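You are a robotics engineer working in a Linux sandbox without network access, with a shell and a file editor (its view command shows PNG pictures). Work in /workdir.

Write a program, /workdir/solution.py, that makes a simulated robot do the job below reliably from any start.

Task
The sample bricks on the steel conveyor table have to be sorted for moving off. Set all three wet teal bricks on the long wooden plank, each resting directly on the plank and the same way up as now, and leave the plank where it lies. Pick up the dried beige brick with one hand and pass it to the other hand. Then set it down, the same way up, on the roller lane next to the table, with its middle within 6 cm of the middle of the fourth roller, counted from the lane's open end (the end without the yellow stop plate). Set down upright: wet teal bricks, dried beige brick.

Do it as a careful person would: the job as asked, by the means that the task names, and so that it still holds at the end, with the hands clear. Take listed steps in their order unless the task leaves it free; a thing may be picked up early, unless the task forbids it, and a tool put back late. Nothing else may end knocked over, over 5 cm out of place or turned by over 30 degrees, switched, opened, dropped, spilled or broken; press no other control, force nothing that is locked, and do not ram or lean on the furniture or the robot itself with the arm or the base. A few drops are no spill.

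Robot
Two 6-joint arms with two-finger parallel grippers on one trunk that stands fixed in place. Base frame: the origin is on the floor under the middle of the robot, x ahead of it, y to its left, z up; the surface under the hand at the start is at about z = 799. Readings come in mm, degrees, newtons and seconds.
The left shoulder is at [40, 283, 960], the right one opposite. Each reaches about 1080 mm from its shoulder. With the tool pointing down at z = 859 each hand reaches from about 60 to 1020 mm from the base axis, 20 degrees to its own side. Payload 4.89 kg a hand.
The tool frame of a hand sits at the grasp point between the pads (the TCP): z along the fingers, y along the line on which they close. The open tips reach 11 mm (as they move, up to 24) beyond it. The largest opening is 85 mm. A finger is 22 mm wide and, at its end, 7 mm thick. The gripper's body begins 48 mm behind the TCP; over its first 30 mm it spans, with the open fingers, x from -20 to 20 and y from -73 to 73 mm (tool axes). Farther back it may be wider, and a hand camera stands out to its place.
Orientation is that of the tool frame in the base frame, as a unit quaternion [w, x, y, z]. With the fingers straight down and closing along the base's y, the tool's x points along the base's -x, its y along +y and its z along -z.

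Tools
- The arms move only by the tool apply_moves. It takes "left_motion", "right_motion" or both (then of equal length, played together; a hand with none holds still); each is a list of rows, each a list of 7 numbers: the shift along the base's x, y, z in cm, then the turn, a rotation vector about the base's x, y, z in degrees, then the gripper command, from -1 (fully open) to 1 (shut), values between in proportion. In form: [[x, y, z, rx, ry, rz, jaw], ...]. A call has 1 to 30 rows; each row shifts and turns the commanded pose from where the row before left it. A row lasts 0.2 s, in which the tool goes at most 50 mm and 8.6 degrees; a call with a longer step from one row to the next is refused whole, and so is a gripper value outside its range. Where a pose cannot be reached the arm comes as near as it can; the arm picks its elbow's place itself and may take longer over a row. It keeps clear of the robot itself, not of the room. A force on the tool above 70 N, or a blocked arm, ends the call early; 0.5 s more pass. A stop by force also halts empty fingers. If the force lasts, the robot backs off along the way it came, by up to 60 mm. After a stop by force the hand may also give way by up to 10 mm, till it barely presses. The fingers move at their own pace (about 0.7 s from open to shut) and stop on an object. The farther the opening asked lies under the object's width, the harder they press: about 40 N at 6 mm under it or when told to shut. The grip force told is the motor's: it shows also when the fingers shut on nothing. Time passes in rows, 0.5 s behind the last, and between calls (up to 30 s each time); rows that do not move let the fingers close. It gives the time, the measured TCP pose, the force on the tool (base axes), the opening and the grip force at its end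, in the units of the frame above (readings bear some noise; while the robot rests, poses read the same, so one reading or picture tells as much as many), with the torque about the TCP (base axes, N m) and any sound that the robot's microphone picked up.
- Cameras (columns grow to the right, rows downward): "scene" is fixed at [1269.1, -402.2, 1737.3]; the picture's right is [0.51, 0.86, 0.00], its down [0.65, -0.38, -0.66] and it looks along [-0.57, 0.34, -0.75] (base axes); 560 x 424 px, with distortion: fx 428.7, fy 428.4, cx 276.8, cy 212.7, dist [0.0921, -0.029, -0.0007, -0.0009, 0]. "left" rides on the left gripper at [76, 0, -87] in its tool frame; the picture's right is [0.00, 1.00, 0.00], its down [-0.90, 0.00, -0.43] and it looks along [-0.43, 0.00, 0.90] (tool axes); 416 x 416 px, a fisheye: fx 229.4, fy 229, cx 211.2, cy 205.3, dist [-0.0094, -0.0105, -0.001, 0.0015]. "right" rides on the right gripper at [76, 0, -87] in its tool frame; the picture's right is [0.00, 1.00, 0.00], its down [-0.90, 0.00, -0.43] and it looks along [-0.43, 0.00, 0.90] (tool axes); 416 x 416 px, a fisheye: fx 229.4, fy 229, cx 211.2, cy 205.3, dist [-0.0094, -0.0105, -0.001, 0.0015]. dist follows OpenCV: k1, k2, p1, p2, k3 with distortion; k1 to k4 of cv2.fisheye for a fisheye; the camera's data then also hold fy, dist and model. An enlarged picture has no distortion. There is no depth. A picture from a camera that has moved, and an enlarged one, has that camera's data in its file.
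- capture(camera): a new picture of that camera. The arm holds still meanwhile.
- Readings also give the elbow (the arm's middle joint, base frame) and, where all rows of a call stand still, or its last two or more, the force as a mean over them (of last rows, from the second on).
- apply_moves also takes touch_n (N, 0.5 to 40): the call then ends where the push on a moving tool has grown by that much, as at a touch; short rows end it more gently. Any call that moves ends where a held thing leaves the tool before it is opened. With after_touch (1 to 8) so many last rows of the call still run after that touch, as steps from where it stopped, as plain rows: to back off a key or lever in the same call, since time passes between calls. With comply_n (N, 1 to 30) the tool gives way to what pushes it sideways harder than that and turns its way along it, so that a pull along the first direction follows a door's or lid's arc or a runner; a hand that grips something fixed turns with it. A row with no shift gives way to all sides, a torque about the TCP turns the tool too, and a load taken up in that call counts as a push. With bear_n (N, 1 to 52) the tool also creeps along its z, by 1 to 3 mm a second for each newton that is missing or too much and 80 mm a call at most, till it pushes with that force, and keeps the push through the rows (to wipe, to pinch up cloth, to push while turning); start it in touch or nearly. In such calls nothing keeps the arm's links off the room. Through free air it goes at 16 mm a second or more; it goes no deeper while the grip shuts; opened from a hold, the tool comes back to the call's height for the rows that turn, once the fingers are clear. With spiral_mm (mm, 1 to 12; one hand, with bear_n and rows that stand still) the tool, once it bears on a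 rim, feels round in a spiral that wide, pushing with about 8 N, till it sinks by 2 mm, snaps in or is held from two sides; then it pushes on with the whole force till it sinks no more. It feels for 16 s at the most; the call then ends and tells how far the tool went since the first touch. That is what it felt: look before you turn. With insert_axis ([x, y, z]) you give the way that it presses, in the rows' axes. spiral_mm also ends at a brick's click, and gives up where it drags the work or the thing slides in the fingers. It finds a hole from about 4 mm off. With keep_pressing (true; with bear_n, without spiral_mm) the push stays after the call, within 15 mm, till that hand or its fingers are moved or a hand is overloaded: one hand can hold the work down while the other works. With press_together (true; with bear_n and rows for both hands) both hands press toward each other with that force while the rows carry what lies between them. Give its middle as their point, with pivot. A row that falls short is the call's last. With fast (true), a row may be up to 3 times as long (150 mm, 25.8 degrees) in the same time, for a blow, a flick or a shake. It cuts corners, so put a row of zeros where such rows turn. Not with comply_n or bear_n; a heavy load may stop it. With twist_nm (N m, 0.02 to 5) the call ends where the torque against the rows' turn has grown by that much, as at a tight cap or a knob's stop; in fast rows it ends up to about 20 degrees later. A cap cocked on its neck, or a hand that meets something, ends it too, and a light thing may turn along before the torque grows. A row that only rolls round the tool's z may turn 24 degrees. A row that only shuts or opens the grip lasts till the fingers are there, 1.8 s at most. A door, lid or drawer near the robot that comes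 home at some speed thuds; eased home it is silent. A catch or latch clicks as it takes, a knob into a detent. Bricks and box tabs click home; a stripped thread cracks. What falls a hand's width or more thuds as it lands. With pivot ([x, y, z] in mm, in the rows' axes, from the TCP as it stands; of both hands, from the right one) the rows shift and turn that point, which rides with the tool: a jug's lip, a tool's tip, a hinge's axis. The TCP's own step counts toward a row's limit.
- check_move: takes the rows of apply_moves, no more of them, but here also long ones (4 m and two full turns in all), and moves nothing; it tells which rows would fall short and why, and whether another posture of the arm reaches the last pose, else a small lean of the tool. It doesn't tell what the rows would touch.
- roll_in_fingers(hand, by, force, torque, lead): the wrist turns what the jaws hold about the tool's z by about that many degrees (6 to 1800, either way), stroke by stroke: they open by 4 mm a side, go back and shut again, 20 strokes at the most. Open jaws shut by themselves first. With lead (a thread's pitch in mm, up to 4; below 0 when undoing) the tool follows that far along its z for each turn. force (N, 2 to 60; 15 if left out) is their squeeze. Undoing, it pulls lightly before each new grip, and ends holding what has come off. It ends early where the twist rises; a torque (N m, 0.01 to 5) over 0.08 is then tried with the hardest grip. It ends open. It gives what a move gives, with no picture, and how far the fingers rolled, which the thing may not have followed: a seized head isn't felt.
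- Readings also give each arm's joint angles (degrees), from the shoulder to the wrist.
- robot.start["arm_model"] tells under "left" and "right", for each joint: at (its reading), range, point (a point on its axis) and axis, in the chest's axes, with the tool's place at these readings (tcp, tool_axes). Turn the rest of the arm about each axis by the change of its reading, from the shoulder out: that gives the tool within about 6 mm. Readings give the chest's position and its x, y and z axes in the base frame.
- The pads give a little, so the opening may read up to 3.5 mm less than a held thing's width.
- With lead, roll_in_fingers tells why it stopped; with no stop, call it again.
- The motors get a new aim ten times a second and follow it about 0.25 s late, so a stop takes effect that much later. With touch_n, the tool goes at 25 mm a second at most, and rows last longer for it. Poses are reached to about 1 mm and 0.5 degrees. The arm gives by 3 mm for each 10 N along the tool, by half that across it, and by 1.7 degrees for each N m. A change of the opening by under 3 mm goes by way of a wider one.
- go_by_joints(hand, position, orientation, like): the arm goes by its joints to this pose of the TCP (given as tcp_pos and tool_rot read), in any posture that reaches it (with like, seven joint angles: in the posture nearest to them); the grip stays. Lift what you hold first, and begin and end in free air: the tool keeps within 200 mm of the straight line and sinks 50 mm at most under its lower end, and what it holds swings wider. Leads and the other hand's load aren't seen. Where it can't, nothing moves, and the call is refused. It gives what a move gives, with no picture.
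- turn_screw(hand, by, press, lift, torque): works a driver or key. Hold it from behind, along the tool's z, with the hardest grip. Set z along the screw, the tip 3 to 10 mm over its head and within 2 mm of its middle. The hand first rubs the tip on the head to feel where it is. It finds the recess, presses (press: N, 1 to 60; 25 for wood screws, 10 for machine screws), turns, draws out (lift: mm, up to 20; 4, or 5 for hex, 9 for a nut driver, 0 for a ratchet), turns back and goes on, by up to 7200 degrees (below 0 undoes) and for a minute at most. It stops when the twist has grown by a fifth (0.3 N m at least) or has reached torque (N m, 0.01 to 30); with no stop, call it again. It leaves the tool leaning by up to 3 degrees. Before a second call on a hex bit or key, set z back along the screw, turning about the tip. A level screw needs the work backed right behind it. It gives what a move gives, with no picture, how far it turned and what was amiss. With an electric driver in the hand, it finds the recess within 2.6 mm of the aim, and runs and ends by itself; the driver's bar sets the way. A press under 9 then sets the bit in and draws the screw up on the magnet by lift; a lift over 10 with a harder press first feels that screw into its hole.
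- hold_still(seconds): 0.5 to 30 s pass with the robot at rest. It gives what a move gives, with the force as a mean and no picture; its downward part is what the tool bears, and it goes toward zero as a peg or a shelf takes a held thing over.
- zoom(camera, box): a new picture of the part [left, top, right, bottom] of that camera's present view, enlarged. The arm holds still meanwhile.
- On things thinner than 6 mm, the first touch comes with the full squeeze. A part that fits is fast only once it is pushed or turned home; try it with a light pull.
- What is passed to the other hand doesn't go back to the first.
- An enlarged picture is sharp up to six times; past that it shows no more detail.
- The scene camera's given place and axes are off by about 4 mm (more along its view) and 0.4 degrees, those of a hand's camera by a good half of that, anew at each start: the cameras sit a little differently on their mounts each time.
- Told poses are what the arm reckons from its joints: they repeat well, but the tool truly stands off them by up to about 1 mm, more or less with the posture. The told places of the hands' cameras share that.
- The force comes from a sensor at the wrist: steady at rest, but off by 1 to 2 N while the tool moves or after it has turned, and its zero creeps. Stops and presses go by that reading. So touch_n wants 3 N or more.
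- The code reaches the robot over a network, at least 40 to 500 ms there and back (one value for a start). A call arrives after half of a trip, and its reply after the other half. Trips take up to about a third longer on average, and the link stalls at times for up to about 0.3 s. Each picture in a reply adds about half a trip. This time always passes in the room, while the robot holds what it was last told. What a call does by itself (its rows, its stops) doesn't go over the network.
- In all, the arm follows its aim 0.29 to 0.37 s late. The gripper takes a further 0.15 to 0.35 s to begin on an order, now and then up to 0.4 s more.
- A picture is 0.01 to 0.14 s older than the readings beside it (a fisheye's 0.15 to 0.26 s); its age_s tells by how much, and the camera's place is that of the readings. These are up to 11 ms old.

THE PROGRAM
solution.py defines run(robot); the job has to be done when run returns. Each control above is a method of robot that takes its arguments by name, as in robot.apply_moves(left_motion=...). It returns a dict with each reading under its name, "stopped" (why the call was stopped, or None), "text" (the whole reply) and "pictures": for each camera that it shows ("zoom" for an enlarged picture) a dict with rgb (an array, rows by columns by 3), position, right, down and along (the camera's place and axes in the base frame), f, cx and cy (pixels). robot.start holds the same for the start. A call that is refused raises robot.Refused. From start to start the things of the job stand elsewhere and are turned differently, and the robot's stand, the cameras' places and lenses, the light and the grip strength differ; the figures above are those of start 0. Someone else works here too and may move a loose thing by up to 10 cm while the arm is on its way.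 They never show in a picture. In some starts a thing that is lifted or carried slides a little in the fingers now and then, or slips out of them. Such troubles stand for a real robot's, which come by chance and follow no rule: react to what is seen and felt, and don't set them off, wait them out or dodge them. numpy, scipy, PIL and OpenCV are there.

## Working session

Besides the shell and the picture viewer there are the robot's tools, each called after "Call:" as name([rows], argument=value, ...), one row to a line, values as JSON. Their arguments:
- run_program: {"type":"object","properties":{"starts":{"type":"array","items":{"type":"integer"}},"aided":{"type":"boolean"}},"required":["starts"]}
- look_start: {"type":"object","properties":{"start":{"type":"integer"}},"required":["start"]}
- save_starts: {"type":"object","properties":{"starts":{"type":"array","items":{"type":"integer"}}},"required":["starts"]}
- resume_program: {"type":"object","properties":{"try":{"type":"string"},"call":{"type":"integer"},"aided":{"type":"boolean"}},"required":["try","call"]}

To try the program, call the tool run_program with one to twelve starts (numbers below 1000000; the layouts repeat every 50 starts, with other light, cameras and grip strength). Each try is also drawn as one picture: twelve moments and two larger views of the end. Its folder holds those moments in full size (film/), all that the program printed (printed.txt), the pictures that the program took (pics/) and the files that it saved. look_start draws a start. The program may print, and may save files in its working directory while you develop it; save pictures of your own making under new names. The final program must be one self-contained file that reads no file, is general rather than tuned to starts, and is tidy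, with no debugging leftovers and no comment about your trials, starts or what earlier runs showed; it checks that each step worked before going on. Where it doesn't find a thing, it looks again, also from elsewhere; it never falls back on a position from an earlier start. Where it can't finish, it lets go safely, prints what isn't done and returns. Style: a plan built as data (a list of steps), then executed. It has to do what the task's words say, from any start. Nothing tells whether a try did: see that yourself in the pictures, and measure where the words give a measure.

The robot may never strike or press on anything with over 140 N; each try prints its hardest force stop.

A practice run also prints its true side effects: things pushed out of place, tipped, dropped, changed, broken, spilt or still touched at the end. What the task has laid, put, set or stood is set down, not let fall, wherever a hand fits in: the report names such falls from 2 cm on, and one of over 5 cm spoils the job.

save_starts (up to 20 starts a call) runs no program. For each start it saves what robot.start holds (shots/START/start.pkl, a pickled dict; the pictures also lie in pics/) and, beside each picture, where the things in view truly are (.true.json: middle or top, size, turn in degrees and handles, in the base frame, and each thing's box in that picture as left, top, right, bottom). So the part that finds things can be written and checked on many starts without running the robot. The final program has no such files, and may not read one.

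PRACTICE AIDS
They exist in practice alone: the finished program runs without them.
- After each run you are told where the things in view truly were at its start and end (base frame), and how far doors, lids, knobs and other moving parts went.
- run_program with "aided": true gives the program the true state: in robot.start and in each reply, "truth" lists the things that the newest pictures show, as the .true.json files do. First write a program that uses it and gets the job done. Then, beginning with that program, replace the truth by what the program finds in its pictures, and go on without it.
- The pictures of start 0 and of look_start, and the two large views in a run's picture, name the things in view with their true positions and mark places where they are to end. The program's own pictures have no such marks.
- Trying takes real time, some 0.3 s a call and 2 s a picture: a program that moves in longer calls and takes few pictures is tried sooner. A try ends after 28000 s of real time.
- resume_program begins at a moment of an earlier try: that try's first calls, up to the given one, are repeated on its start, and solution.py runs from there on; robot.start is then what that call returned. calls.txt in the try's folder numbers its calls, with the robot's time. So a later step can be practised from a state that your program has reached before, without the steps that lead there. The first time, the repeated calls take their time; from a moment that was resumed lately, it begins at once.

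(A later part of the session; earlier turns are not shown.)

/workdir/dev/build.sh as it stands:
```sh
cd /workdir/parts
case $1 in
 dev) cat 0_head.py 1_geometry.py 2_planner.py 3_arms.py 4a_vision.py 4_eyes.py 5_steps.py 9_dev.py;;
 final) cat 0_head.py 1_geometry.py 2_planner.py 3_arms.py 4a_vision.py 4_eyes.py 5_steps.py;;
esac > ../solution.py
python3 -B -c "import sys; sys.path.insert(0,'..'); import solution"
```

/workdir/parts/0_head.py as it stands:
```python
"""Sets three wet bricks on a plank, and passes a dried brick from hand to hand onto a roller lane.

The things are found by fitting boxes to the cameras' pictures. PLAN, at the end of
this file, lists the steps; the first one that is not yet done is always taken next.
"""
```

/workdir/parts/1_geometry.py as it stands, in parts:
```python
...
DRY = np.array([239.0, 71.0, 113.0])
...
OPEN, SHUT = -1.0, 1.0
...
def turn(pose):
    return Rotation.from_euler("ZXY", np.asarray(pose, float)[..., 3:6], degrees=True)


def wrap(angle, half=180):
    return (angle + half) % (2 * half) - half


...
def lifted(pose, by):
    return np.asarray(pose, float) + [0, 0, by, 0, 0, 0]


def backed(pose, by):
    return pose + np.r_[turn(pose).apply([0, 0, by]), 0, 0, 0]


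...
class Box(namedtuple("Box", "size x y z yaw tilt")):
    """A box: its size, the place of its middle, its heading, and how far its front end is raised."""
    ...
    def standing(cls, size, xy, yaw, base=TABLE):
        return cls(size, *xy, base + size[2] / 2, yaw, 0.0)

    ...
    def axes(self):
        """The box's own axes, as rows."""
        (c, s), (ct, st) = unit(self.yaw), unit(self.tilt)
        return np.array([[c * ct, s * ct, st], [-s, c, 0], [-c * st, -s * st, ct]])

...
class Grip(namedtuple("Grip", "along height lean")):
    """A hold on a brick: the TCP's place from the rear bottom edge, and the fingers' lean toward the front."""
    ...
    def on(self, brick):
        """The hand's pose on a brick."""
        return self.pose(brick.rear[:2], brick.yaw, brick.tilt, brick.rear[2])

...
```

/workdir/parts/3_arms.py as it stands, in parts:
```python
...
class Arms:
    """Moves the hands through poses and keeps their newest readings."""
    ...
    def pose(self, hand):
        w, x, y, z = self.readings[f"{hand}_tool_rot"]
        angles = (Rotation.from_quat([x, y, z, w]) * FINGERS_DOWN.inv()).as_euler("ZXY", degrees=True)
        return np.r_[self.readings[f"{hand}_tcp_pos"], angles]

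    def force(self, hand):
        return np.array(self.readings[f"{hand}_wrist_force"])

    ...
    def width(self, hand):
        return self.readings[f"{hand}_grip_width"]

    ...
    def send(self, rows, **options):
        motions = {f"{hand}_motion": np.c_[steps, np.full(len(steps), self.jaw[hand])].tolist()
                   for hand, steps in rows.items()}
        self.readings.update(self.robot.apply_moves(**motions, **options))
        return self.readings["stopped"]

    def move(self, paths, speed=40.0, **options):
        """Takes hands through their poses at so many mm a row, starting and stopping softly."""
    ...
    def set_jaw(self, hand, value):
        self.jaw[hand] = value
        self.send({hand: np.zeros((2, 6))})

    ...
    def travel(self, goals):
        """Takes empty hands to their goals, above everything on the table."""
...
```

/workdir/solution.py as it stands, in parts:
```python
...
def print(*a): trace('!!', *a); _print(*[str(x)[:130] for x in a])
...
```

```bash
cd /workdir; for r in runs/003_start0 runs/004_start0 runs/005_start1 runs/007_start1 runs/008_start1 runs/009_start1; do echo "=== $r $(wc -l < $r/solution.py) lines"; sed -n '/^def run/,$p' $r/solution.py | head -42 | cut -c1-170; echo "-- printed"; head -14 $r/printed.txt | cut -c1-170; done
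```

```text
=== runs/003_start0 73 lines
def run(robot):
    b=Bot(robot); print(type(b.truth), str(b.truth)[:300])
    sc=robot.start['pictures']['scene']
    wet=sorted(b.things('wet brick'),key=lambda t:t['centre'][1]); pl=b.things('wooden plank')[0]
    rep=b.go('right',[750,-200,1150],tool(-30)); print(rep['text']); print(rep.keys()); b.show('a','right')
    u,v=project(sc,b.pos('right')+[0,0,80]); z=robot.zoom(camera='scene',box=[int(u-70),int(v-70),int(u+70),int(v+70)]); print(z['text']); print(z.keys(),{k:(v if k!='rgb
    b.go('right',[750,-200,1150],tool(60))
    robot.zoom(camera='scene',box=[int(u-70),int(v-70),int(u+70),int(v+70)])
    b.go('right',[450,-500,1150],tool(0))
    t=wet[2]; c=np.array(t['centre']); yaw=(t['yaw']+90)%180-90
    b.go('left',[c[0],c[1],1050],tool(yaw)); c2=robot.capture(camera='left'); print(c2['text'],c2.keys())
    b.go('left',[c[0],c[1],950],tool(yaw)); robot.capture(camera='left')
    b.go('left',[c[0],c[1],895],tool(yaw),touch_n=8); b.show('down','left')
    b.grip('left',1); b.show('grip','left')
    for i in range(5):
        b.rel('left',[0,0,10]); b.show('lift','left')
    b.note(robot.hold_still(seconds=2)); b.show('hold','left'); print(b.last['text'])
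    robot.capture(camera='left')
    print(robot.check_move(left_motion=[[30,0,0,0,0,0,1],[30,0,0,0,0,0,1]]))
    b.go('left',[pl['centre'][0],c[1],b.pos('left')[2]],tool(0),step=25); b.show('over','left')
    b.rel('left',[0,0,-50],10,touch_n=10); b.show('touch','left'); print(b.last['text'])
    for i in range(3):
        b.rel('left',[0,0,-2]); b.show('dn','left')
    b.grip('left',-1); b.show('open','left')
    b.rel('left',[0,0,100],4); b.show('up','left')
    t=b.things('dried brick')[0]; c=np.array(t['centre']); yaw=(t['yaw']+90)%180-90
    b.go('left',[c[0],c[1],1000],tool(yaw))
    for off in (0,20,40,60):
        e=np.array([np.cos(np.radians(yaw)),np.sin(np.radians(yaw)),0])
        p=c+e*off
        b.go('left',[p[0],p[1],950],tool(yaw)); b.go('left',[p[0],p[1],890],tool(yaw),touch_n=8); b.show(f'down {off}','left')
        b.grip('left',1); b.show('grip','left')
        b.rel('left',[0,0,50],5); b.show('lift','left')
        b.note(robot.hold_still(seconds=3)); b.show('hold','left')
        b.note(robot.capture(camera='scene')); print(b.things('dried brick'))
        b.rel('left',[0,0,-50],10); b.show('set','left'); b.grip('left',-1); b.rel('left',[0,0,60],2)
-- printed
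<class 'list'> [{'name': 'wet brick', 'centre': [581.0, 338.0, 860.0], 'size': [254.0, 76.0, 120.0], 'yaw': -167.0, 'tilt': 0, 'foot_top_z': [800.0, 920.0]}, {'name': 'wo
time_s: 1.9
left_tcp_pos: [516.3, 217.9, 1143.3]
left_tool_rot: [0.0, 0.0, 1.0, 0.0]
left_wrist_force: [-0.3, 0.0, -0.4]
left_moment: [0.0, -0.03, -0.01]
left_grip_width: 85.3
left_grasp_force: 0.1
left_joint angles: [8.3, -1.5, 0.0, 91.5, 90.0, 90.0, 8.3]
left_elbow: [48.1, 414.9, 1384.9]
right_tcp_pos: [749.3, -198.5, 1149.4]
right_tool_rot: [0.001, 0.256, 0.967, 0.0]
right_wrist_force: [0.5, 0.3, -0.4]
right_moment: [-0.04, 0.07, -0.02]
=== runs/004_start0 64 lines
def run(robot):
    b=Bot(robot)
    b.go('right',[450,-500,1150],tool(0))
    def br():
        b.note(robot.capture(camera='left')); t=b.things('dried brick')[0]; return t
    b.go('left',[500,600,1100],tool(0))
    for off,depth,lean in ((6,23,0),(12,23,0),(12,14,0),(12,34,0),(12,18,28)):
        t=br(); c=np.array(t['centre']); yaw=t['yaw']-180
        e=-np.array([np.cos(np.radians(yaw)),np.sin(np.radians(yaw)),0])
        p=c+e*off
        b.go('left',[p[0],p[1],950],tool(yaw,lean)); b.go('left',[p[0],p[1],913-depth],tool(yaw,lean),touch_n=8)
        b.grip('left',1); b.rel('left',[0,0,45],5)
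        for s in (0.5,4,12):
            b.note(robot.hold_still(seconds=s)); t=br(); print(off,depth,lean,s,b.pos('left'),b.last.get('left_moment'),t['centre'],t['tilt'],t['foot_top_z']) if 0 else N
            b.note(robot.hold_still(seconds=0.5)); print(off,depth,lean,s,b.pos('left'),b.last.get('left_moment'),t['centre'],t['tilt'],t['foot_top_z'])
        b.rel('left',[0,0,-46],10); b.grip('left',-1); b.rel('left',[0,0,70],2)
    b.go('left',[550,300,1100],tool(-90,0))
    for a in (28,):
        b.go('left',[550,60,1080],tool(-90,a)); b.go('left',[550,60,1080],tool(-90,a)); b.grip('left',-0.67)
        b.go('right',[550,-100,1080],tool(90,a)); b.go('right',[550,-20,1080],tool(90,a)); b.show('R','right');b.show('L','left')
        for d in (10,20,25,30,35,40,45,50,55):
            r=robot.check_move(right_motion=[[0,d/10,0,0,0,0,-1]]); print(d,b.pos('left')[1]-b.pos('right')[1]-d,r['text'])
        for i in range(12):
            b.rel('right',[0,4,0],1,touch_n=4); print(b.pos('left')-b.pos('right'),b.last['right_wrist_force'],b.last['stopped'],b.last['text'].split('\n')[-1][:200])
            if b.last['stopped']: break
        sc=robot.start['pictures']['scene']; u,v=project(sc,b.pos('right')+[0,20,50]); robot.zoom(camera='scene',box=[int(u-90),int(v-70),int(u+90),int(v+70)])
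        b.rel('right',[0,-60,0],2)
-- printed
6 23 0 0.5 [530.2 611.4 935.5] [0.22, 0.05, -0.01] [529.0, 606.0, 901.0] 0 [844.0, 959.0]
6 23 0 4 [530.2 611.4 935.5] [0.25, 0.0, -0.01] [529.0, 606.0, 901.0] 0 [844.0, 959.0]
6 23 0 12 [530.2 611.4 935.5] [0.21, -0.02, -0.01] [529.0, 606.0, 901.0] 0 [844.0, 959.0]
12 23 0 0.5 [531.5 616.9 934.1] [0.32, 0.02, -0.02] [529.0, 606.0, 900.0] 1 [841.0, 959.0]
12 23 0 4 [531.5 616.9 934.1] [0.3, 0.0, -0.02] [529.0, 606.0, 900.0] 3 [838.0, 962.0]
12 23 0 12 [531.5 616.9 934.1] [0.32, 0.03, -0.02] [529.0, 606.0, 899.0] 3 [836.0, 963.0]
12 14 0 0.5 [532.2 617.4 943.9] [0.36, -0.2, -0.02] [529.0, 607.0, 900.0] 1 [842.0, 958.0]
12 14 0 4 [532.2 617.4 943.9] [0.3, -0.18, -0.01] [530.0, 607.0, 900.0] 1 [841.0, 959.0]
12 14 0 12 [532.2 617.4 943.9] [0.3, -0.09, -0.01] [530.0, 607.0, 900.0] 2 [840.0, 960.0]
12 34 0 0.5 [533.5 619.  923. ] [0.38, 0.11, -0.03] [531.0, 609.0, 894.0] 6 [825.0, 963.0]
12 34 0 4 [533.5 619.  923. ] [0.41, 0.06, -0.02] [531.0, 609.0, 894.0] 6 [825.0, 963.0]
12 34 0 12 [533.5 619.  923. ] [0.39, 0.02, -0.02] [531.0, 609.0, 894.0] 6 [825.0, 963.0]
12 18 28 0.5 [532.2 619.5 938.9] [0.26, -0.03, -0.01] [529.0, 608.0, 901.0] 0 [844.0, 957.0]
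12 18 28 4 [532.2 619.5 938.9] [0.33, -0.11, 0.0] [529.0, 608.0, 901.0] 0 [844.0, 957.0]
=== runs/005_start1 217 lines
def run(robot):
    j=Job(robot)
    try: work(j)
    finally: pickle.dump(j.log,open('log.pkl','wb'))
def work(j):
    up=[j.pose(h)+[0,0,60,0,0,0] for h in SIDE]
    j.move({'left':[up[0],[640,150,1270,20,0,0]],'right':[up[1],[600,-350,1200,0,0,0]]}); j.look('left','survey'); tr=j.look('right','survey')
    r4=[t for t in tr if t['name']=='fourth lane roller'][0]['centre']; lane=(np.array([r4[0]+70,r4[1],0]),np.array([540,360]))
    j.move({'left':[[640,600,1270,-20,0,0]],'right':[[330,-450,1200,0,0,0]]})
    wet,dry,plank,tr=j.state('survey',('left','scene')); 
    w0=np.mean(wet,0); xmin=min(w[0] for w in wet+dry)-30
    for it in range(6):
        if it: 
            j.move({'left':[[640,300,1270,0,0,0]]}); wet,dry,plank,tr=j.state('state',('left','scene'))
        plank=plank[0]; on=[abs(t['centre'][2]-882)<3 and t['tilt']<2 for t in tr if t['name']=='wet brick']
        todo=[w for w,o in zip(wet,on) if not o]
        if not todo: break
        fixed=[(w,WET) for w,o in zip(wet,on) if o]+[(dry[0],DRY)]
        j.carry('left',(plan_load(todo,plank,fixed+[lane],xmin) or plan_load(todo,plank,fixed+[lane],xmin,True))[0],WET,TABLE+22)
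    spot=np.array([min(w0[0],plank[0]-250),r4[1]+430,-90.])
    for it in range(3):
        if j.carry('left',plan_carry('left',dry[0],DRY,[(0,spot)],[(w,WET) for w in wet]+[lane],xmin),DRY,TABLE): break
        j.move({'left':[[640,300,1270,0,0,0]]}); wet,dry,plank,tr=j.state('state',('left','scene'))
    wet,dry,plank,tr=j.state('staged',('left',)); b=np.array([*dry[0][:2],-90+wrap(dry[0][2]+90,90)])
    if not j.pick('left',b,DRY,28,28): return
    e=unit(b[2]); way=[]
    for t in np.linspace(0,30,7)[1:]:
        r=np.radians(t); xy=b[:2]+e*(DRY[0]/2*(1-np.cos(r))+DRY[2]/2*np.sin(r)); way.append(grip_pose(tilted(xy,b[2],t,TABLE+t/10),DRY,28,28))
    B=tilted(xy,b[2],30,TABLE+30); way.append(grip_pose(B,DRY,28,28))
    ok=j.move({'left':way},speed=12); j.show('tilted','left'); j.tell('left',DRY)
    if not ok: return
    G=grip_pose(other(B),DRY,28,10); back=turn(other(B)).apply([-0.3,0,1])
    print('reach',spare_reach('right',G))
    j.move({'right':[G+[0,-120,130,0,0,28],G+[*(back*55),0,0,0]]}); j.look('right','take'); j.look('scene','take')
    ok=j.move({'right':[G]},speed=5,touch_n=6); j.show('in','right'); j.show('in','left')
    if not ok: return
    j.grip('right',1); j.show('both','right'); j.show('both','left')
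    L,R=j.pose('left'),j.pose('right'); mid=(L[:3]+R[:3])/2; ax=turn(B).apply([0,1,0]); wl,wr=[],[]
    for t in np.linspace(0,-40,9)[1:]:
        Q=Rotation.from_rotvec(ax*t,degrees=True)
        wl.append(np.r_[mid+Q.apply(L[:3]-mid),L[3:5],L[5]+t]); wr.append(np.r_[mid+Q.apply(R[:3]-mid),R[3:5],R[5]-t])
    j.move({'left':wl,'right':wr},speed=15); j.show('rocked','right'); j.show('rocked','left'); j.tell('right',DRY); j.look('scene','both')
-- printed
    survey [('wet', [535.0, 350.0, 860.0], 0.0, 0), ('woo', [795.0, 300.0, 811.0], 0.0, 0), ('wet', [535.0, -10.0, 860.0], 0.0, 0), ('wet', [549.0, 188.0, 860.0], -20.0, 
carry [[549.0, 188.0, -20.0], [793.0280149004354, 113.82821420604171, -55.0]] 0 False
18 gripped l [549.  187.6 898.4 -20.1   0.1  -0.1] F [-1.1, -4.1, 0.7] My 0.03 w 76.0 g 19.8 
STOP stopped in row 5 (left hand): the force on the tool passed its limit at 70 N (the readings are from after the stop); the commanded pose is now the measured one
19 lifted l [547.7 189.4 905.6 -20.   -0.    0.2] F [-2.1, 1.6, -5.6] My 0.13 w 76.0 g 19.7 stopped in row 5 (left hand): the force on the tool passed its limit at 70 N (
    in hand [ -0.9   0.3 -45.6] tilt 0 [800.0, 920.0]
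19 carried l [547.7 189.4 905.6 -20.   -0.    0.2] F [-2.1, 1.6, -5.6] My 0.13 w 76.0 g 19.7 stopped in row 5 (left hand): the force on the tool passed its limit at 70 N 
    in hand [ -0.9   0.3 -45.6] tilt 0 [800.0, 920.0]
    state [('wet', [535.0, 350.0, 860.0], 0.0, 0), ('woo', [795.0, 300.0, 811.0], 0.0, 0), ('wet', [535.0, -10.0, 860.0], 0.0, 0), ('wet', [547.0, 190.0, 860.0], -20.0, 0
carry [[535.0, 350.0, 0.0], [793.0280149004354, 323.8282142060417, -55.0]] 0 False
37 gripped l [534.6 349.6 898.1   0.   -0.2   0.2] F [1.2, -5.3, -0.4] My -0.18 w 76.0 g 19.7 
STOP stopped in row 5 (left hand): the force on the tool passed its limit at 70 N (the readings are from after the stop); the commanded pose is now the measured one
38 lifted l [532.2 351.2 906.   -0.1  -0.2   0.6] F [-0.4, 1.2, -7.5] My -0.20 w 76.0 g 19.6 stopped in row 5 (left hand): the force on the tool passed its limit at 70 N 
    in hand [ -0.2  -0.2 -46. ] tilt 0 [800.0, 920.0]
=== runs/007_start1 184 lines
def run(robot):
    j=Job(robot)
    try: work(j)
    finally: pickle.dump(j.log,open('log.pkl','wb'))

def near(j,p):
    return min([t for t in j.now['truth'] if 'brick' in t['name']],key=lambda t:np.linalg.norm(np.array(t['centre'])-p[:3]))
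def work(j):
    h='left'; j.move({h:[[535,350,1040,0,0,0]]}); j.note(j.r.capture(camera=h))
    for depth,lean,step,n in((22,0,2,14),(32,0,2,14),(18,28,2,14)):
        t=near(j,j.pose(h)); c=t['centre']; g=np.array([c[0],c[1],c[2]+t['size'][2]/2-depth,wrap(t['yaw'],90),0,-lean])
        j.move({h:[g+[0,0,55,0,0,0]]}); j.move({h:[g]},speed=5,touch_n=7); j.grip(h,1); print('TEST',depth,lean,step,j.now[h+'_grasp_force'],j.now[h+'_grip_width'])
        for i in range(n):
            j.note(j.r.apply_moves(left_motion=[[0,0,step/20,0,0,0,1]]*2)); t=near(j,j.pose(h))
            print('  cmd',(i+1)*step,'tcp %.1f'%(j.pose(h)[2]-g[2]),'Fz',j.now[h+'_wrist_force'][2],'g',j.now[h+'_grasp_force'],'w',j.now[h+'_grip_width'],'brick',t['cent
            if j.now['stopped']: break
        j.note(j.r.hold_still(seconds=3)); t=near(j,j.pose(h)); print('  hold','tcp %.1f'%(j.pose(h)[2]-g[2]),j.now['left_mean force'],t['centre'][2]-c[2])
        j.move({h:[j.pose(h)-[0,0,t['centre'][2]-c[2]+1,0,0,0]]},speed=4); j.grip(h,-1); j.move({h:[g+[0,0,60,0,0,0]]})
-- printed
TEST 22 0 2 19.2 76.0
  cmd 2 tcp 0.0 Fz -5.5 g 19.8 w 76.0 brick 0.0 0 
  cmd 4 tcp 0.2 Fz -10.5 g 20.0 w 76.0 brick 0.0 0 
  cmd 6 tcp 0.6 Fz -9.5 g 20.0 w 76.0 brick 0.0 0 
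  cmd 8 tcp 0.9 Fz -17.1 g 19.4 w 76.0 brick 0.0 0 
  cmd 10 tcp 1.0 Fz -23.5 g 19.8 w 76.0 brick 0.0 0 
  cmd 12 tcp 1.0 Fz -29.3 g 20.4 w 76.0 brick 0.0 0 
  cmd 14 tcp 1.1 Fz -31.4 g 19.4 w 76.0 brick 0.0 0 
  cmd 16 tcp 5.0 Fz -36.1 g 19.6 w 76.0 brick 0.0 0 
  cmd 18 tcp 7.6 Fz -34.8 g 20.1 w 76.0 brick 0.0 0 
  cmd 20 tcp 10.0 Fz -31.6 g 19.9 w 76.0 brick 0.0 0 
  cmd 22 tcp 12.5 Fz -32.3 g 19.6 w 76.0 brick 0.0 0 
  cmd 24 tcp 12.8 Fz -35.1 g 20.3 w 76.0 brick 0.0 0 
  cmd 26 tcp 16.8 Fz -32.3 g 19.6 w 76.0 brick 0.0 0 
=== runs/008_start1 183 lines
def run(robot):
    j=Job(robot)
    try: work(j)
    finally: pickle.dump(j.log,open('log.pkl','wb'))

def near(j,p):
    return min([t for t in j.now['truth'] if 'brick' in t['name']],key=lambda t:np.linalg.norm(np.array(t['centre'])-p[:3]))
def work(j):
    h='left'; j.move({h:[[535,350,1040,0,0,0]]}); j.note(j.r.capture(camera=h))
    t=near(j,j.pose(h)); c=t['centre']; g=np.array([c[0],c[1],c[2]+t['size'][2]/2-22,wrap(t['yaw'],90),0,0])
    j.move({h:[g+[0,0,55,0,0,0]]}); j.move({h:[g]},speed=5,touch_n=7)
    for w in (73,70,66,60,50,40,25,10,3,0):
        j.grip(h,1-2*w/85); print('ask',w,j.now[h+'_grasp_force'],j.now[h+'_grip_width'])
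    j.grip(h,-1); j.grip(h,0.); print('direct 42',j.now[h+'_grasp_force'],j.now[h+'_grip_width'])
    for i in range(3):
        j.move({h:[j.pose(h)+[0,0,12,0,0,0]]},speed=3); t=near(j,j.pose(h)); print('tcp %.1f'%(j.pose(h)[2]-g[2]),'Fz',j.now[h+'_wrist_force'][2],'g',j.now[h+'_grasp_forc
    j.move({h:[j.pose(h)-[0,0,t['centre'][2]-c[2]+1,0,0,0]]},speed=4); j.grip(h,-1); j.move({h:[g+[0,0,60,0,0,0]]})
-- printed
ask 73 6.1 76.0
ask 70 15.7 76.0
ask 66 20.3 76.0
ask 60 20.1 76.0
ask 50 19.6 76.0
ask 40 20.1 76.0
ask 25 19.7 76.0
ask 10 20.0 76.0
ask 3 20.1 76.0
ask 0 19.8 76.0
direct 42 20.2 76.0
tcp -0.2 Fz -33.5 g 19.2 brick 0.0
tcp 12.9 Fz -35.2 g 19.9 brick 0.0
tcp 24.5 Fz -35.2 g 20.1 brick 0.0
=== runs/009_start1 204 lines
def run(robot):
    j=Job(robot)
    try: work(j)
    finally: pickle.dump(j.log,open('log.pkl','wb'))

def near(j,p):
    return min([t for t in j.now['truth'] if 'brick' in t['name']],key=lambda t:np.linalg.norm(np.array(t['centre'])-p[:3]))
def rep(j,tag,h='left'):
    p=j.pose(h); t=near(j,p); pl=[u['centre'] for u in j.now['truth'] if 'plank' in u['name']]
    print(tag,p,'F',j.now[h+'_wrist_force'],'M',j.now[h+'_moment'],'w',j.now[h+'_grip_width'],'g',j.now[h+'_grasp_force'],'|',t['centre'],t['yaw'],t['tilt'],t['foot_top_z
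def barrow(B,yaw,tilt,size,z=TABLE):
    p=np.array([0,0,0,yaw,0,-tilt],float); p[:3]=[B[0],B[1],z]+turn(p).apply([size[0]/2,0,size[2]/2]); return p
def work(j):
    h='left'; j.move({h:[[560,500,1100,0,0,0]]}); j.note(j.r.capture(camera=h))
    t=[t for t in j.now['truth'] if 'dried' in t['name']][0]; c=t['centre']; g=np.array([c[0],c[1],913-22,wrap(t['yaw'],90),0,0])
    j.move({h:[g+[0,0,55,0,0,0]]}); j.move({h:[g]},speed=5,touch_n=7); j.grip(h,1); rep(j,'dry grip')
    j.move({h:[g+[0,0,14,0,0,0]]},speed=3); rep(j,'dry lift'); j.move({h:[g+[0,0,30,0,0,0]]},speed=4); rep(j,'dry lift2')
    j.note(j.r.hold_still(seconds=5)); rep(j,'dry hold'); j.move({h:[g+[-30,100,30,0,0,0]]},speed=12); rep(j,'dry moved')
    j.move({h:[g+[-30,100,-10,0,0,0]]},speed=4,touch_n=12); j.grip(h,-1); j.move({h:[j.pose(h)+[0,0,90,0,0,0]]})
    g=np.array([535,-10,920-26,0,0,0.]); j.move({h:[g+[0,0,100,0,0,0]]}); j.note(j.r.capture(camera=h))
    for phi in (20,):
        t=near(j,g); c=np.array(t['centre']); g[:2]=c[:2]
        j.move({h:[g+[0,0,55,0,0,0]]}); j.move({h:[g]},speed=5,touch_n=7); j.grip(h,1); piv=np.array([c[0],c[1]-38,800])
        way=[np.r_[piv+Rotation.from_euler('x',a,degrees=True).apply(g[:3]-piv)+[0,0,a/4],0,a,0] for a in np.linspace(0,phi,5)]
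        j.move({h:way[1:]},speed=6); rep(j,'rolled')
        for i in range(3): j.move({h:[j.pose(h)+[0,0,6,0,0,0]]},speed=3); rep(j,'roll lift')
        j.move({h:way[::-1]},speed=8); j.grip(h,-1); j.move({h:[g+[0,0,70,0,0,0]]}); rep(j,'after')
    d=85; B=np.array([535-127.,350]); G=lambda B,y,t:grip_pose(barrow(B,y,t,WET),WET,0,-d); g=G(B,0,0)
    j.move({h:[g+[0,0,100,0,0,0]]}); j.note(j.r.capture(camera=h)); j.move({h:[g+[0,0,50,0,0,0]]}); j.move({h:[g]},speed=5,touch_n=7); j.grip(h,1)
    j.move({h:[G(B,0,t)+[0,0,min(t,7),0,0,0] for t in(3,6,12)]},speed=8); rep(j,'tilt12')
    j.move({h:[G(B,y,12) for y in(4,8,12)]},speed=15); rep(j,'pivot12'); j.move({h:[G(B,y,12) for y in(8,4,0)]},speed=15); rep(j,'pivot0')
    j.move({h:[G(B+[80,0],0,12)]},speed=15); rep(j,'pull'); j.move({h:[G(B+[40,0],0,12)]},speed=15); rep(j,'push')
    j.move({h:[G(B+[40,0],0,t) for t in(18,24)]},speed=15); rep(j,'tilt24')
    B=np.array([715-63.,350]); j.move({h:[G(B,0,24)]},speed=15); rep(j,'pull')
    t0=np.degrees(np.arctan2(22,63)); j.move({h:[G(B,0,t0)]},speed=8); rep(j,'edge'); o=np.hypot(22,63); way=[]
    for t in np.linspace(t0,0,5)[1:]:
        r=np.radians(t); way.append(grip_pose(barrow([715-o*np.cos(r),350],0,t,WET,822-o*np.sin(r)),WET,0,-d))
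    j.move({h:way},speed=8); rep(j,'flat'); j.grip(h,-1); j.move({h:[j.pose(h)+[0,0,80,0,0,0]]}); rep(j,'done')
-- printed
dry grip [597.9 610.8 891.2 -62.9  -0.2   0. ] F [-2.4, -1.2, 2.4] M [-0.22, 0.28, 0.13] w 71.5 g 19.8 | [598.0, 611.0, 856.0] 117.0 0 800.0 inhand [ -0.1   0.3 -35.2] [[
dry lift [598.1 611.3 894.7 -62.9  -0.2   0.3] F [0.1, 0.3, -32.1] M [-0.03, 0.03, 0.01] w 71.2 g 19.5 | [598.0, 612.0, 860.0] 117.0 0 802.0 inhand [ -0.5   0.3 -34.7] [[
dry lift2 [598.5 610.8 931.1 -62.9   0.3   0. ] F [0.2, 1.4, -31.9] M [-0.18, 0.04, -0.01] w 71.2 g 19.5 | [599.0, 611.0, 895.0] 117.0 0 839.0 inhand [  0.1   0.4 -36.1] 
dry hold [598.5 610.8 931.1 -62.9   0.3   0. ] F [-0.5, 1.7, -31.6] M [-0.2, -0.05, 0.0] w 71.2 g 19.5 | [599.0, 611.0, 895.0] 117.0 0 839.0 inhand [  0.1   0.4 -36.1] [[
dry moved [567.7 711.  921.5 -62.9   0.2  -0. ] F [-0.9, -0.6, -30.7] M [0.13, -0.14, 0.02] w 71.2 g 19.8 | [568.0, 711.0, 886.0] 117.0 0 829.0 inhand [  0.1   0.2 -35.5]
STOP stopped in row 11 (left hand): the force on the tool changed by as much as was asked; the commanded pose now lies on the row's line, as far along as the tool got
rolled [534.9 -43.  901.2  -0.   19.5   0.2] F [0.9, 6.0, -8.4] M [-0.51, 0.04, -0.03] w 76.0 g 19.5 | [535.0, -32.0, 869.0] 0.0 19 800.0 inhand [  0.2  -0.4 -34. ] [[795
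roll lift [534.8 -42.8 901.2  -0.   19.5   0.2] F [4.9, 2.5, -22.7] M [-0.66, -0.16, -0.06] w 76.0 g 19.7 | [535.0, -32.0, 869.0] 0.0 19 800.0 inhand [  0.3  -0.5 -34. ] 
roll lift [534.4 -43.1 907.2  -0.   19.1   0.2] F [0.0, 1.1, -34.9] M [-0.68, 0.11, 0.0] w 76.0 g 19.6 | [534.0, -30.0, 869.0] 0.0 18 800.0 inhand [ -0.2  -0.1 -40.4] [[7
roll lift [535.6 -43.2 915.    0.1  19.1  -0. ] F [0.5, 2.4, -31.2] M [-0.74, -0.03, 0.03] w 76.0 g 19.9 | [535.0, -28.0, 869.0] 0.0 18 800.0 inhand [ -0.6  -0.7 -48.4] [
after [532.6 -12.7 965.9  -0.2   1.6   0.5] F [0.1, 0.7, -0.9] M [-0.1, 0.02, 0.0] w 85.2 g 0.1 | [535.0, -5.0, 860.0] 0.0 0 800.0 inhand [   3.2    4.7 -106.1] [[795.0, 
tilt12 [592.8 351.  943.4   0.4   0.1 -11.7] F [-3.0, -0.7, -26.4] M [-0.03, 0.07, 0.16] w 76.0 g 19.7 | [518.0, 351.0, 887.0] 0.0 13 800.0 inhand [-84.7   0.4 -40.1] [[7
pivot12 [593.4 388.6 944.3  11.8   0.  -12.2] F [1.3, -0.5, -22.1] M [-0.22, 0.1, 0.05] w 76.0 g 19.9 | [520.0, 374.0, 887.0] 12.0 13 800.0 inhand [-85.3   0.7 -40.1] [[7
pivot0 [595.2 350.2 939.5   0.1   0.1 -12.2] F [1.0, -0.9, -23.5] M [-0.09, 0.03, 0.16] w 76.0 g 19.4 | [519.0, 350.0, 883.0] 0.0 11 800.0 inhand [-86.4  -0.1 -39.2] [[79
```

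```bash
cd /workdir; cat > dev/exp1.py <<'E'

np.set_printoptions(precision=1, suppress=True, linewidth=220)
def run(robot):
    A = Arms(robot); h = 'left'; out = open('trace.txt', 'w')
    def P(*a): print(*a, file=out, flush=True)
    def dry(tr=None):
        t = [t for t in tr or A.readings['truth'] if 'dried' in t['name']][0]; return t
    A.travel({h: [560, 600, 1100, -90, 0, 0]})
    for depth, lean, roll in ((10,0,0),(19,0,0),(27,0,0),(34,0,0),(40,0,0),(19,27,0),(27,0,20),(34,0,30),(34,0,45),(40,0,45),(34,0,60)):
        A.readings['truth'] = robot.capture(camera=h)['truth']; t = dry()
        if t['tilt'] > 5: P('fallen', t); return
        b = Box.standing(DRY, t['centre'][:2], wrap(t['yaw'] + 90, 90) - 90)
        g = Grip(119.5 - (56.5 - depth) * np.tan(np.radians(lean)) * 0, 113 - depth, lean).on(b)
        A.travel({h: backed(g, 70)}); A.set_jaw(h, OPEN); f0 = A.force(h)
        try: A.move({h: [g]}, speed=5, touch_n=7)
        except Trouble: P('touched at', A.pose(h)[2] - g[2])
        A.set_jaw(h, SHUT); g = A.pose(h); way = [g]
        if roll:
            piv = b.middle + b.axes[1] * 35.5 - [0, 0, 56.5]
            for a in np.linspace(0, roll, 7)[1:]:
                Q = Rotation.from_rotvec(-a * b.axes[0], degrees=True)
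                way.append(np.r_[piv + Q.apply(g[:3] - piv) + [0, 0, 2], (Q * turn(g)).as_euler('ZXY', degrees=True)])
            with suppress(Trouble): A.move({h: way[1:]}, speed=8)
        p0 = A.pose(h); line = []
        for i in range(10):
            st = A.send({h: np.array([[0, 0, 0.1, 0, 0, 0]] * 2 + [[0] * 6] * 2)}); t = dry(); p = A.pose(h)
            line.append(f"{f0[2] - A.force(h)[2]:.0f}/{t['foot_top_z'][0] - 800:.0f}/{-turn(p).inv().apply(t['centre'] - p[:3])[2]:.0f}")
            if st or -turn(p).inv().apply(t['centre'] - p[:3])[2] > 56.5 - depth + 14: break
        P(depth, lean, roll, 'g', A.readings[h + '_grasp_force'], 'w', A.width(h), 'tilt', t['tilt'], 'F/foot/in', *line)
        with suppress(Trouble):
            A.move({h: [lifted(A.pose(h), -(t['foot_top_z'][0] - 800) - 4)]}, speed=3)
            if roll: A.move({h: [lifted(w, 3) for w in way[::-1]]}, speed=8)
        A.set_jaw(h, OPEN)
        with suppress(Trouble): A.move({h: [backed(A.pose(h), 70)]})
        A.travel({h: [*b.xy, 1050, b.yaw, 0, 0]})
E
cat parts/0_head.py parts/1_geometry.py parts/3_arms.py dev/exp1.py > solution.py
```

```text
(no output)
```

Call:
run_program(starts=[50], aided=true)

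```text
start 50: the program ran to its end; ended at 471 s after 226 calls; force stops 0; side effects: none; picture: runs/016_start50/film.png
truly, at the start (base frame, mm): wet brick middle [581.0, 338.0, 860.0], turned -167.0 degrees; wooden plank middle [889.0, 250.0, 811.0], turned 0.0 degrees; wet brick middle [630.0, -90.0, 860.0], turned -177.0 degrees; wet brick middle [537.0, 87.0, 860.0], turned -27.0 degrees; dried brick middle [528.0, 605.0, 856.0], turned 77.0 degrees; roller lane top [520.0, -380.0, 800.0], turned -90.0 degrees; third lane roller middle [513.0, -380.0, 780.0], turned to 0.0 degrees (shut 0.0, open 360.0); second lane roller middle [469.0, -380.0, 780.0], turned to 0.0 degrees (shut 0.0, open 360.0); fourth lane roller middle [557.0, -380.0, 780.0], turned to 0.0 degrees (shut 0.0, open 360.0); first lane roller middle [425.0, -380.0, 780.0], turned to 0.0 degrees (shut 0.0, open 360.0); fifth lane roller middle [601.0, -380.0, 780.0], turned to 0.0 degrees (shut 0.0, open 360.0); sixth lane roller middle [645.0, -380.0, 780.0], turned to 0.0 degrees (shut 0.0, open 360.0); seventh lane roller middle [689.0, -380.0, 780.0], turned to 0.0 degrees (shut 0.0, open 360.0)
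truly, at the end (base frame, mm): wet brick middle [581.0, 338.0, 860.0], turned -167.0 degrees; wooden plank middle [889.0, 250.0, 811.0], turned 0.0 degrees; wet brick middle [630.0, -90.0, 860.0], turned -177.0 degrees; wet brick middle [537.0, 87.0, 860.0], turned -27.0 degrees; dried brick middle [534.0, 604.0, 856.0], turned 77.0 degrees; roller lane top [520.0, -380.0, 800.0], turned -90.0 degrees; third lane roller middle [513.0, -380.0, 780.0], turned to 0.0 degrees (shut 0.0, open 360.0); second lane roller middle [469.0, -380.0, 780.0], turned to 0.0 degrees (shut 0.0, open 360.0); fourth lane roller middle [557.0, -380.0, 780.0], turned to 0.0 degrees (shut 0.0, open 360.0); first lane roller middle [425.0, -380.0, 780.0], turned to 0.0 degrees (shut 0.0, open 360.0); fifth lane roller middle [601.0, -380.0, 780.0], turned to 0.0 degrees (shut 0.0, open 360.0); sixth lane roller middle [645.0, -380.0, 780.0], turned to 0.0 degrees (shut 0.0, open 360.0); seventh lane roller middle [689.0, -380.0, 780.0], turned to 0.0 degrees (shut 0.0, open 360.0)
truly, parts that move: third lane roller turns from 0 (shut) to 360 (open) degrees: 0 at the start, 0 to 0 on the way, 0 at the end; second lane roller turns from 0 (shut) to 360 (open) degrees: 0 at the start, 0 to 0 on the way, 0 at the end; fourth lane roller turns from 0 (shut) to 360 (open) degrees: 0 at the start, 0 to 0 on the way, 0 at the end; first lane roller turns from 0 (shut) to 360 (open) degrees: 0 at the start, 0 to 0 on the way, 0 at the end; fifth lane roller turns from 0 (shut) to 360 (open) degrees: 0 at the start, 0 to 0 on the way, 0 at the end; sixth lane roller turns from 0 (shut) to 360 (open) degrees: 0 at the start, 0 to 0 on the way, 0 at the end; seventh lane roller turns from 0 (shut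) to 360 (open) degrees: 0 at the start, 0 to 0 on the way, 0 at the end
```

```bash
cd /workdir; sh dev/build.sh dev; cat runs/016_start50/trace.txt
```

```text
10 0 0 g 20.5 w 71.3 tilt 0 F/foot/in 10/0/46 14/0/46 21/0/47 25/0/47 31/0/48 30/0/50 30/0/52 31/0/54 29/0/57 31/0/58
19 0 0 g 20.3 w 71.3 tilt 0 F/foot/in 6/0/38 11/0/38 17/0/38 22/0/38 27/0/39 27/0/41 25/0/43 24/0/46 27/0/46 25/0/49
27 0 0 g 21.0 w 71.3 tilt 0 F/foot/in 1/0/30 10/0/30 16/0/30 19/0/30 26/0/31 26/0/33 22/0/36 27/0/36 25/0/40 24/0/41
34 0 0 g 19.4 w 71.3 tilt 0 F/foot/in -1/0/24 -0/0/26 5/0/27 11/0/27 16/0/28 20/0/28 27/0/28 22/0/32 24/0/33 25/0/35
40 0 0 g 19.8 w 71.3 tilt 0 F/foot/in -0/0/19 1/0/21 -2/0/24 2/0/24 1/0/27 7/0/27 8/0/27 17/0/28 23/0/28 28/0/28
19 27 0 g 21.0 w 71.3 tilt 0 F/foot/in 4/0/34 14/0/34 14/0/35 21/0/35 27/0/36 25/0/39 26/0/40 25/0/42 20/0/45 26/0/45
27 0 20 g 21.1 w 71.5 tilt 19 F/foot/in 10/0/30 15/0/30 20/0/29 30/0/30 30/0/32 27/0/35 30/0/37 29/0/39 30/0/41 30/0/43
34 0 30 g 19.7 w 71.5 tilt 28 F/foot/in 1/0/26 8/0/26 14/0/26 22/0/27 26/0/27 31/0/28 32/2/28 32/4/29 33/5/28 32/8/29
34 0 45 g 19.4 w 72.0 tilt 42 F/foot/in 2/0/27 8/0/27 14/0/27 19/0/27 32/0/27 34/1/27 34/2/28 34/5/28 34/6/28 34/8/28
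40 0 45 g 19.4 w 74.1 tilt 39 F/foot/in -5/0/23 0/0/23 2/0/24 6/0/24 14/0/25 21/0/25 28/0/25 33/0/25 33/2/25 33/4/25
34 0 60 g 20.6 w 74.8 tilt 53 F/foot/in 6/0/26 8/0/27 14/0/27 19/0/27 31/0/27 33/0/28 33/0/28 34/1/28 34/3/29 33/5/29
```

```bash
cd /workdir; ls; wc -l parts/*; cat dev/build.sh; cat parts/0_head.py parts/1_geometry.py
```

```text
dev
parts
pics
runs
shots
solution.py
start0
    5 parts/0_head.py
  194 parts/1_geometry.py
  197 parts/2_planner.py
   84 parts/3_arms.py
  123 parts/4_eyes.py
  247 parts/4a_vision.py
  236 parts/5_steps.py
   64 parts/9_dev.py
 1150 total
cd /workdir/parts
case $1 in
 dev) cat 0_head.py 1_geometry.py 2_planner.py 3_arms.py 4a_vision.py 4_eyes.py 5_steps.py 9_dev.py;;
 final) cat 0_head.py 1_geometry.py 2_planner.py 3_arms.py 4a_vision.py 4_eyes.py 5_steps.py;;
esac > ../solution.py
python3 -B -c "import sys; sys.path.insert(0,'..'); import solution"
"""Sets three wet bricks on a plank, and passes a dried brick from hand to hand onto a roller lane.

The things are found by fitting boxes to the cameras' pictures. PLAN, at the end of
this file, lists the steps; the first one that is not yet done is always taken next.
"""
import itertools
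import math
from collections import namedtuple
from contextlib import suppress

import cv2
import numpy as np
from scipy.sparse import coo_matrix
from scipy.sparse.csgraph import dijkstra
from scipy.spatial.transform import Rotation

# Lengths are in mm, angles in degrees, forces in N; all in the base frame.
TABLE = 800.0
WET = np.array([254.0, 76.0, 120.0])
DRY = np.array([239.0, 71.0, 113.0])
PLANK = np.array([160.0, 740.0, 22.0])
LANE = np.array([540.0, 360.0, 30.0])
ROLLER_RADIUS, ROLLER_PITCH, ROLLER_LENGTH = 20.0, 44.0, 330.0
RAIL_TOP = TABLE + LANE[2]
CLEAR_HEIGHT = TABLE + 220
SIDE = {"left": 1, "right": -1}
OPEN, SHUT = -1.0, 1.0
FINGERS_DOWN = Rotation.from_euler("y", 180, degrees=True)


class Trouble(Exception):
    """A step did not work out."""


# ---------------------------------------------------------------- geometry
# A pose is [x, y, z, yaw, roll, pitch]. A hand with all angles at zero points
# down with its camera toward the robot. A footprint is [x, y, yaw, length, width].

def turn(pose):
    return Rotation.from_euler("ZXY", np.asarray(pose, float)[..., 3:6], degrees=True)


def wrap(angle, half=180):
    return (angle + half) % (2 * half) - half


def unit(angle):
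    return np.stack([np.cos(np.radians(angle)), np.sin(np.radians(angle))], -1)


def columns(*parts):
    return np.stack(np.broadcast_arrays(*parts), -1).astype(float)


def lifted(pose, by):
    return np.asarray(pose, float) + [0, 0, by, 0, 0, 0]


def backed(pose, by):
    return pose + np.r_[turn(pose).apply([0, 0, by]), 0, 0, 0]


def strip(rear, yaw, start, end, width):
    """The footprint that runs from start to end along yaw, counted from the point rear."""
    middle = rear + unit(yaw) * np.asarray((start + end) / 2)[..., None]
    return columns(middle[..., 0], middle[..., 1], yaw, end - start, width)


def gap(a, b):
    """The clear distance between footprints; below zero where they overlap."""
    apart = a[..., :2] - b[..., :2]
    cos, sin = np.moveaxis(np.abs(unit(a[..., 2] - b[..., 2])), -1, 0)
    gaps = []
    for own, other in ((a, b), (b, a)):
        for i, (p, q) in enumerate(((cos, sin), (sin, cos))):
            extent = own[..., 3 + i] + other[..., 3] * p + other[..., 4] * q
            gaps.append(np.abs((apart * unit(own[..., 2] + 90 * i)).sum(-1)) - extent / 2)
    return np.max(np.broadcast_arrays(*gaps), 0)


def spare_reach(hand, pose):
    """How far the arm is from full stretch at a pose; below zero if it cannot take it."""
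    pose = np.asarray(pose, float)
    fingers = (turn(pose) * FINGERS_DOWN).apply([0, 0, 1])
    wrist = pose[..., :3] - 242 * fingers - [60, 420 * SIDE[hand], 960]
    radius = np.maximum(np.hypot(wrist[..., 0], wrist[..., 1]), 135)
    pan = np.arctan2(wrist[..., 1], wrist[..., 0]) + SIDE[hand] * np.arcsin(134 / radius)
    normal = columns(-np.sin(pan), np.cos(pan), 0)
    link = np.cross(fingers, normal)
    sine = np.linalg.norm(link, axis=-1)
    wrist = wrist - 100 * link / sine[..., None]
    stretch = np.linalg.norm(wrist - normal * (wrist * normal).sum(-1)[..., None], axis=-1)
    twist_ok = (np.abs(pose[..., 3] - np.degrees(pan)) < 160) & (np.abs(pose[..., 3]) < 172)
    return np.where((sine > 0.35) & twist_ok & (stretch > 250), 817 - stretch, -1000.0)


class Box(namedtuple("Box", "size x y z yaw tilt")):
    """A box: its size, the place of its middle, its heading, and how far its front end is raised."""

    @classmethod
    def standing(cls, size, xy, yaw, base=TABLE):
        return cls(size, *xy, base + size[2] / 2, yaw, 0.0)

    @property
    def xy(self):
        return np.array([self.x, self.y])

    @property
    def middle(self):
        return np.array([self.x, self.y, self.z])

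    @property
    def axes(self):
        """The box's own axes, as rows."""
        (c, s), (ct, st) = unit(self.yaw), unit(self.tilt)
        return np.array([[c * ct, s * ct, st], [-s, c, 0], [-c * st, -s * st, ct]])

    @property
    def bottom(self):
        return self.z - np.abs(self.axes[:, 2]) @ self.size / 2

    @property
    def top(self):
        return 2 * self.z - self.bottom

    @property
    def rear(self):
        """Where the middle of the rear bottom edge is."""
        return self.middle - (self.size * [0.5, 0, 0.5]) @ self.axes

    @property
    def footprint(self):
        return np.array([self.x, self.y, self.yaw, np.abs(unit(self.tilt)) @ self.size[[0, 2]], self.size[1]])

    @property
    def corners(self):
        return self.middle + np.array(list(itertools.product((-0.5, 0.5), repeat=3))) * self.size @ self.axes

    def facing(self, yaw):
        """The same box, described by that one of its two headings that is nearer to yaw."""
        sign = 1 if abs(wrap(self.yaw - yaw)) < 90 else -1
        return self._replace(yaw=yaw + wrap(self.yaw - yaw, 90), tilt=sign * self.tilt)

    def meets(self, other):
        """Whether two bricks would take up the same room."""
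        return min(self.size[2], other.size[2]) > PLANK[2] and gap(self.footprint, other.footprint) < -10

    def hides(self, eye, points):
        """Which points lie behind this box, seen from eye."""
        start, rays = (eye - self.middle) @ self.axes.T, (points - eye) @ self.axes.T + 1e-9
        a, b = (-self.size / 2 - start) / rays, (self.size / 2 - start) / rays
        enter, leave = np.minimum(a, b).max(-1), np.maximum(a, b).min(-1)
        return (enter < leave) & (enter < 0.99) & (leave > 0)


def lip_distance(plank, xy):
    """How far a point lies before the plank's near edge."""
    return (plank.xy - xy) @ unit(plank.yaw) - PLANK[0] / 2


def at_rest(size, xy, yaw, plank):
    """How a brick rests at a place: on the table, on the plank, or leaning on the plank's near edge."""
    brick = Box.standing(size, xy, yaw)
    if plank is None or gap(brick.footprint, plank.footprint) > -8:
        return brick
    if lip_distance(plank, xy) < 0:
        return Box.standing(size, xy, yaw, plank.top)
    brick = brick.facing(plank.yaw)
    for _ in range(6):
        run = lip_distance(plank, brick.rear[:2]) / max(unit(brick.yaw) @ unit(plank.yaw), 0.3)
        brick = brick._replace(tilt=np.degrees(np.arctan2(PLANK[2], max(run, 40))))
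    return brick._replace(z=brick.z + TABLE - brick.bottom).facing(yaw)


class Grip(namedtuple("Grip", "along height lean")):
    """A hold on a brick: the TCP's place from the rear bottom edge, and the fingers' lean toward the front."""

    @classmethod
    def of(cls, brick, pose):
        """The hold that a hand at this pose has on a brick."""
        along, _, height = brick.axes @ (pose[:3] - brick.rear)
        return cls(along, height, -pose[5] - brick.tilt)

    def pose(self, rear, yaw, tilt, base=TABLE):
        """The hand's pose while the brick's front is raised by tilt about its rear bottom edge."""
        cos, sin = np.moveaxis(unit(tilt), -1, 0)
        xy = rear + unit(yaw) * np.asarray(self.along * cos - self.height * sin)[..., None]
        z = base + self.along * sin + self.height * cos
        return columns(xy[..., 0], xy[..., 1], z, yaw, 0, -tilt - self.lean)

    def on(self, brick):
        """The hand's pose on a brick."""
        return self.pose(brick.rear[:2], brick.yaw, brick.tilt, brick.rear[2])

    def held(self, size, pose):
        """The brick that a hand at this pose holds."""
        brick = Box(size, 0, 0, 0, pose[3], -pose[5] - self.lean)
        return Box(size, *(pose[:3] - self.on(brick)[:3]), brick.yaw, brick.tilt)
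```

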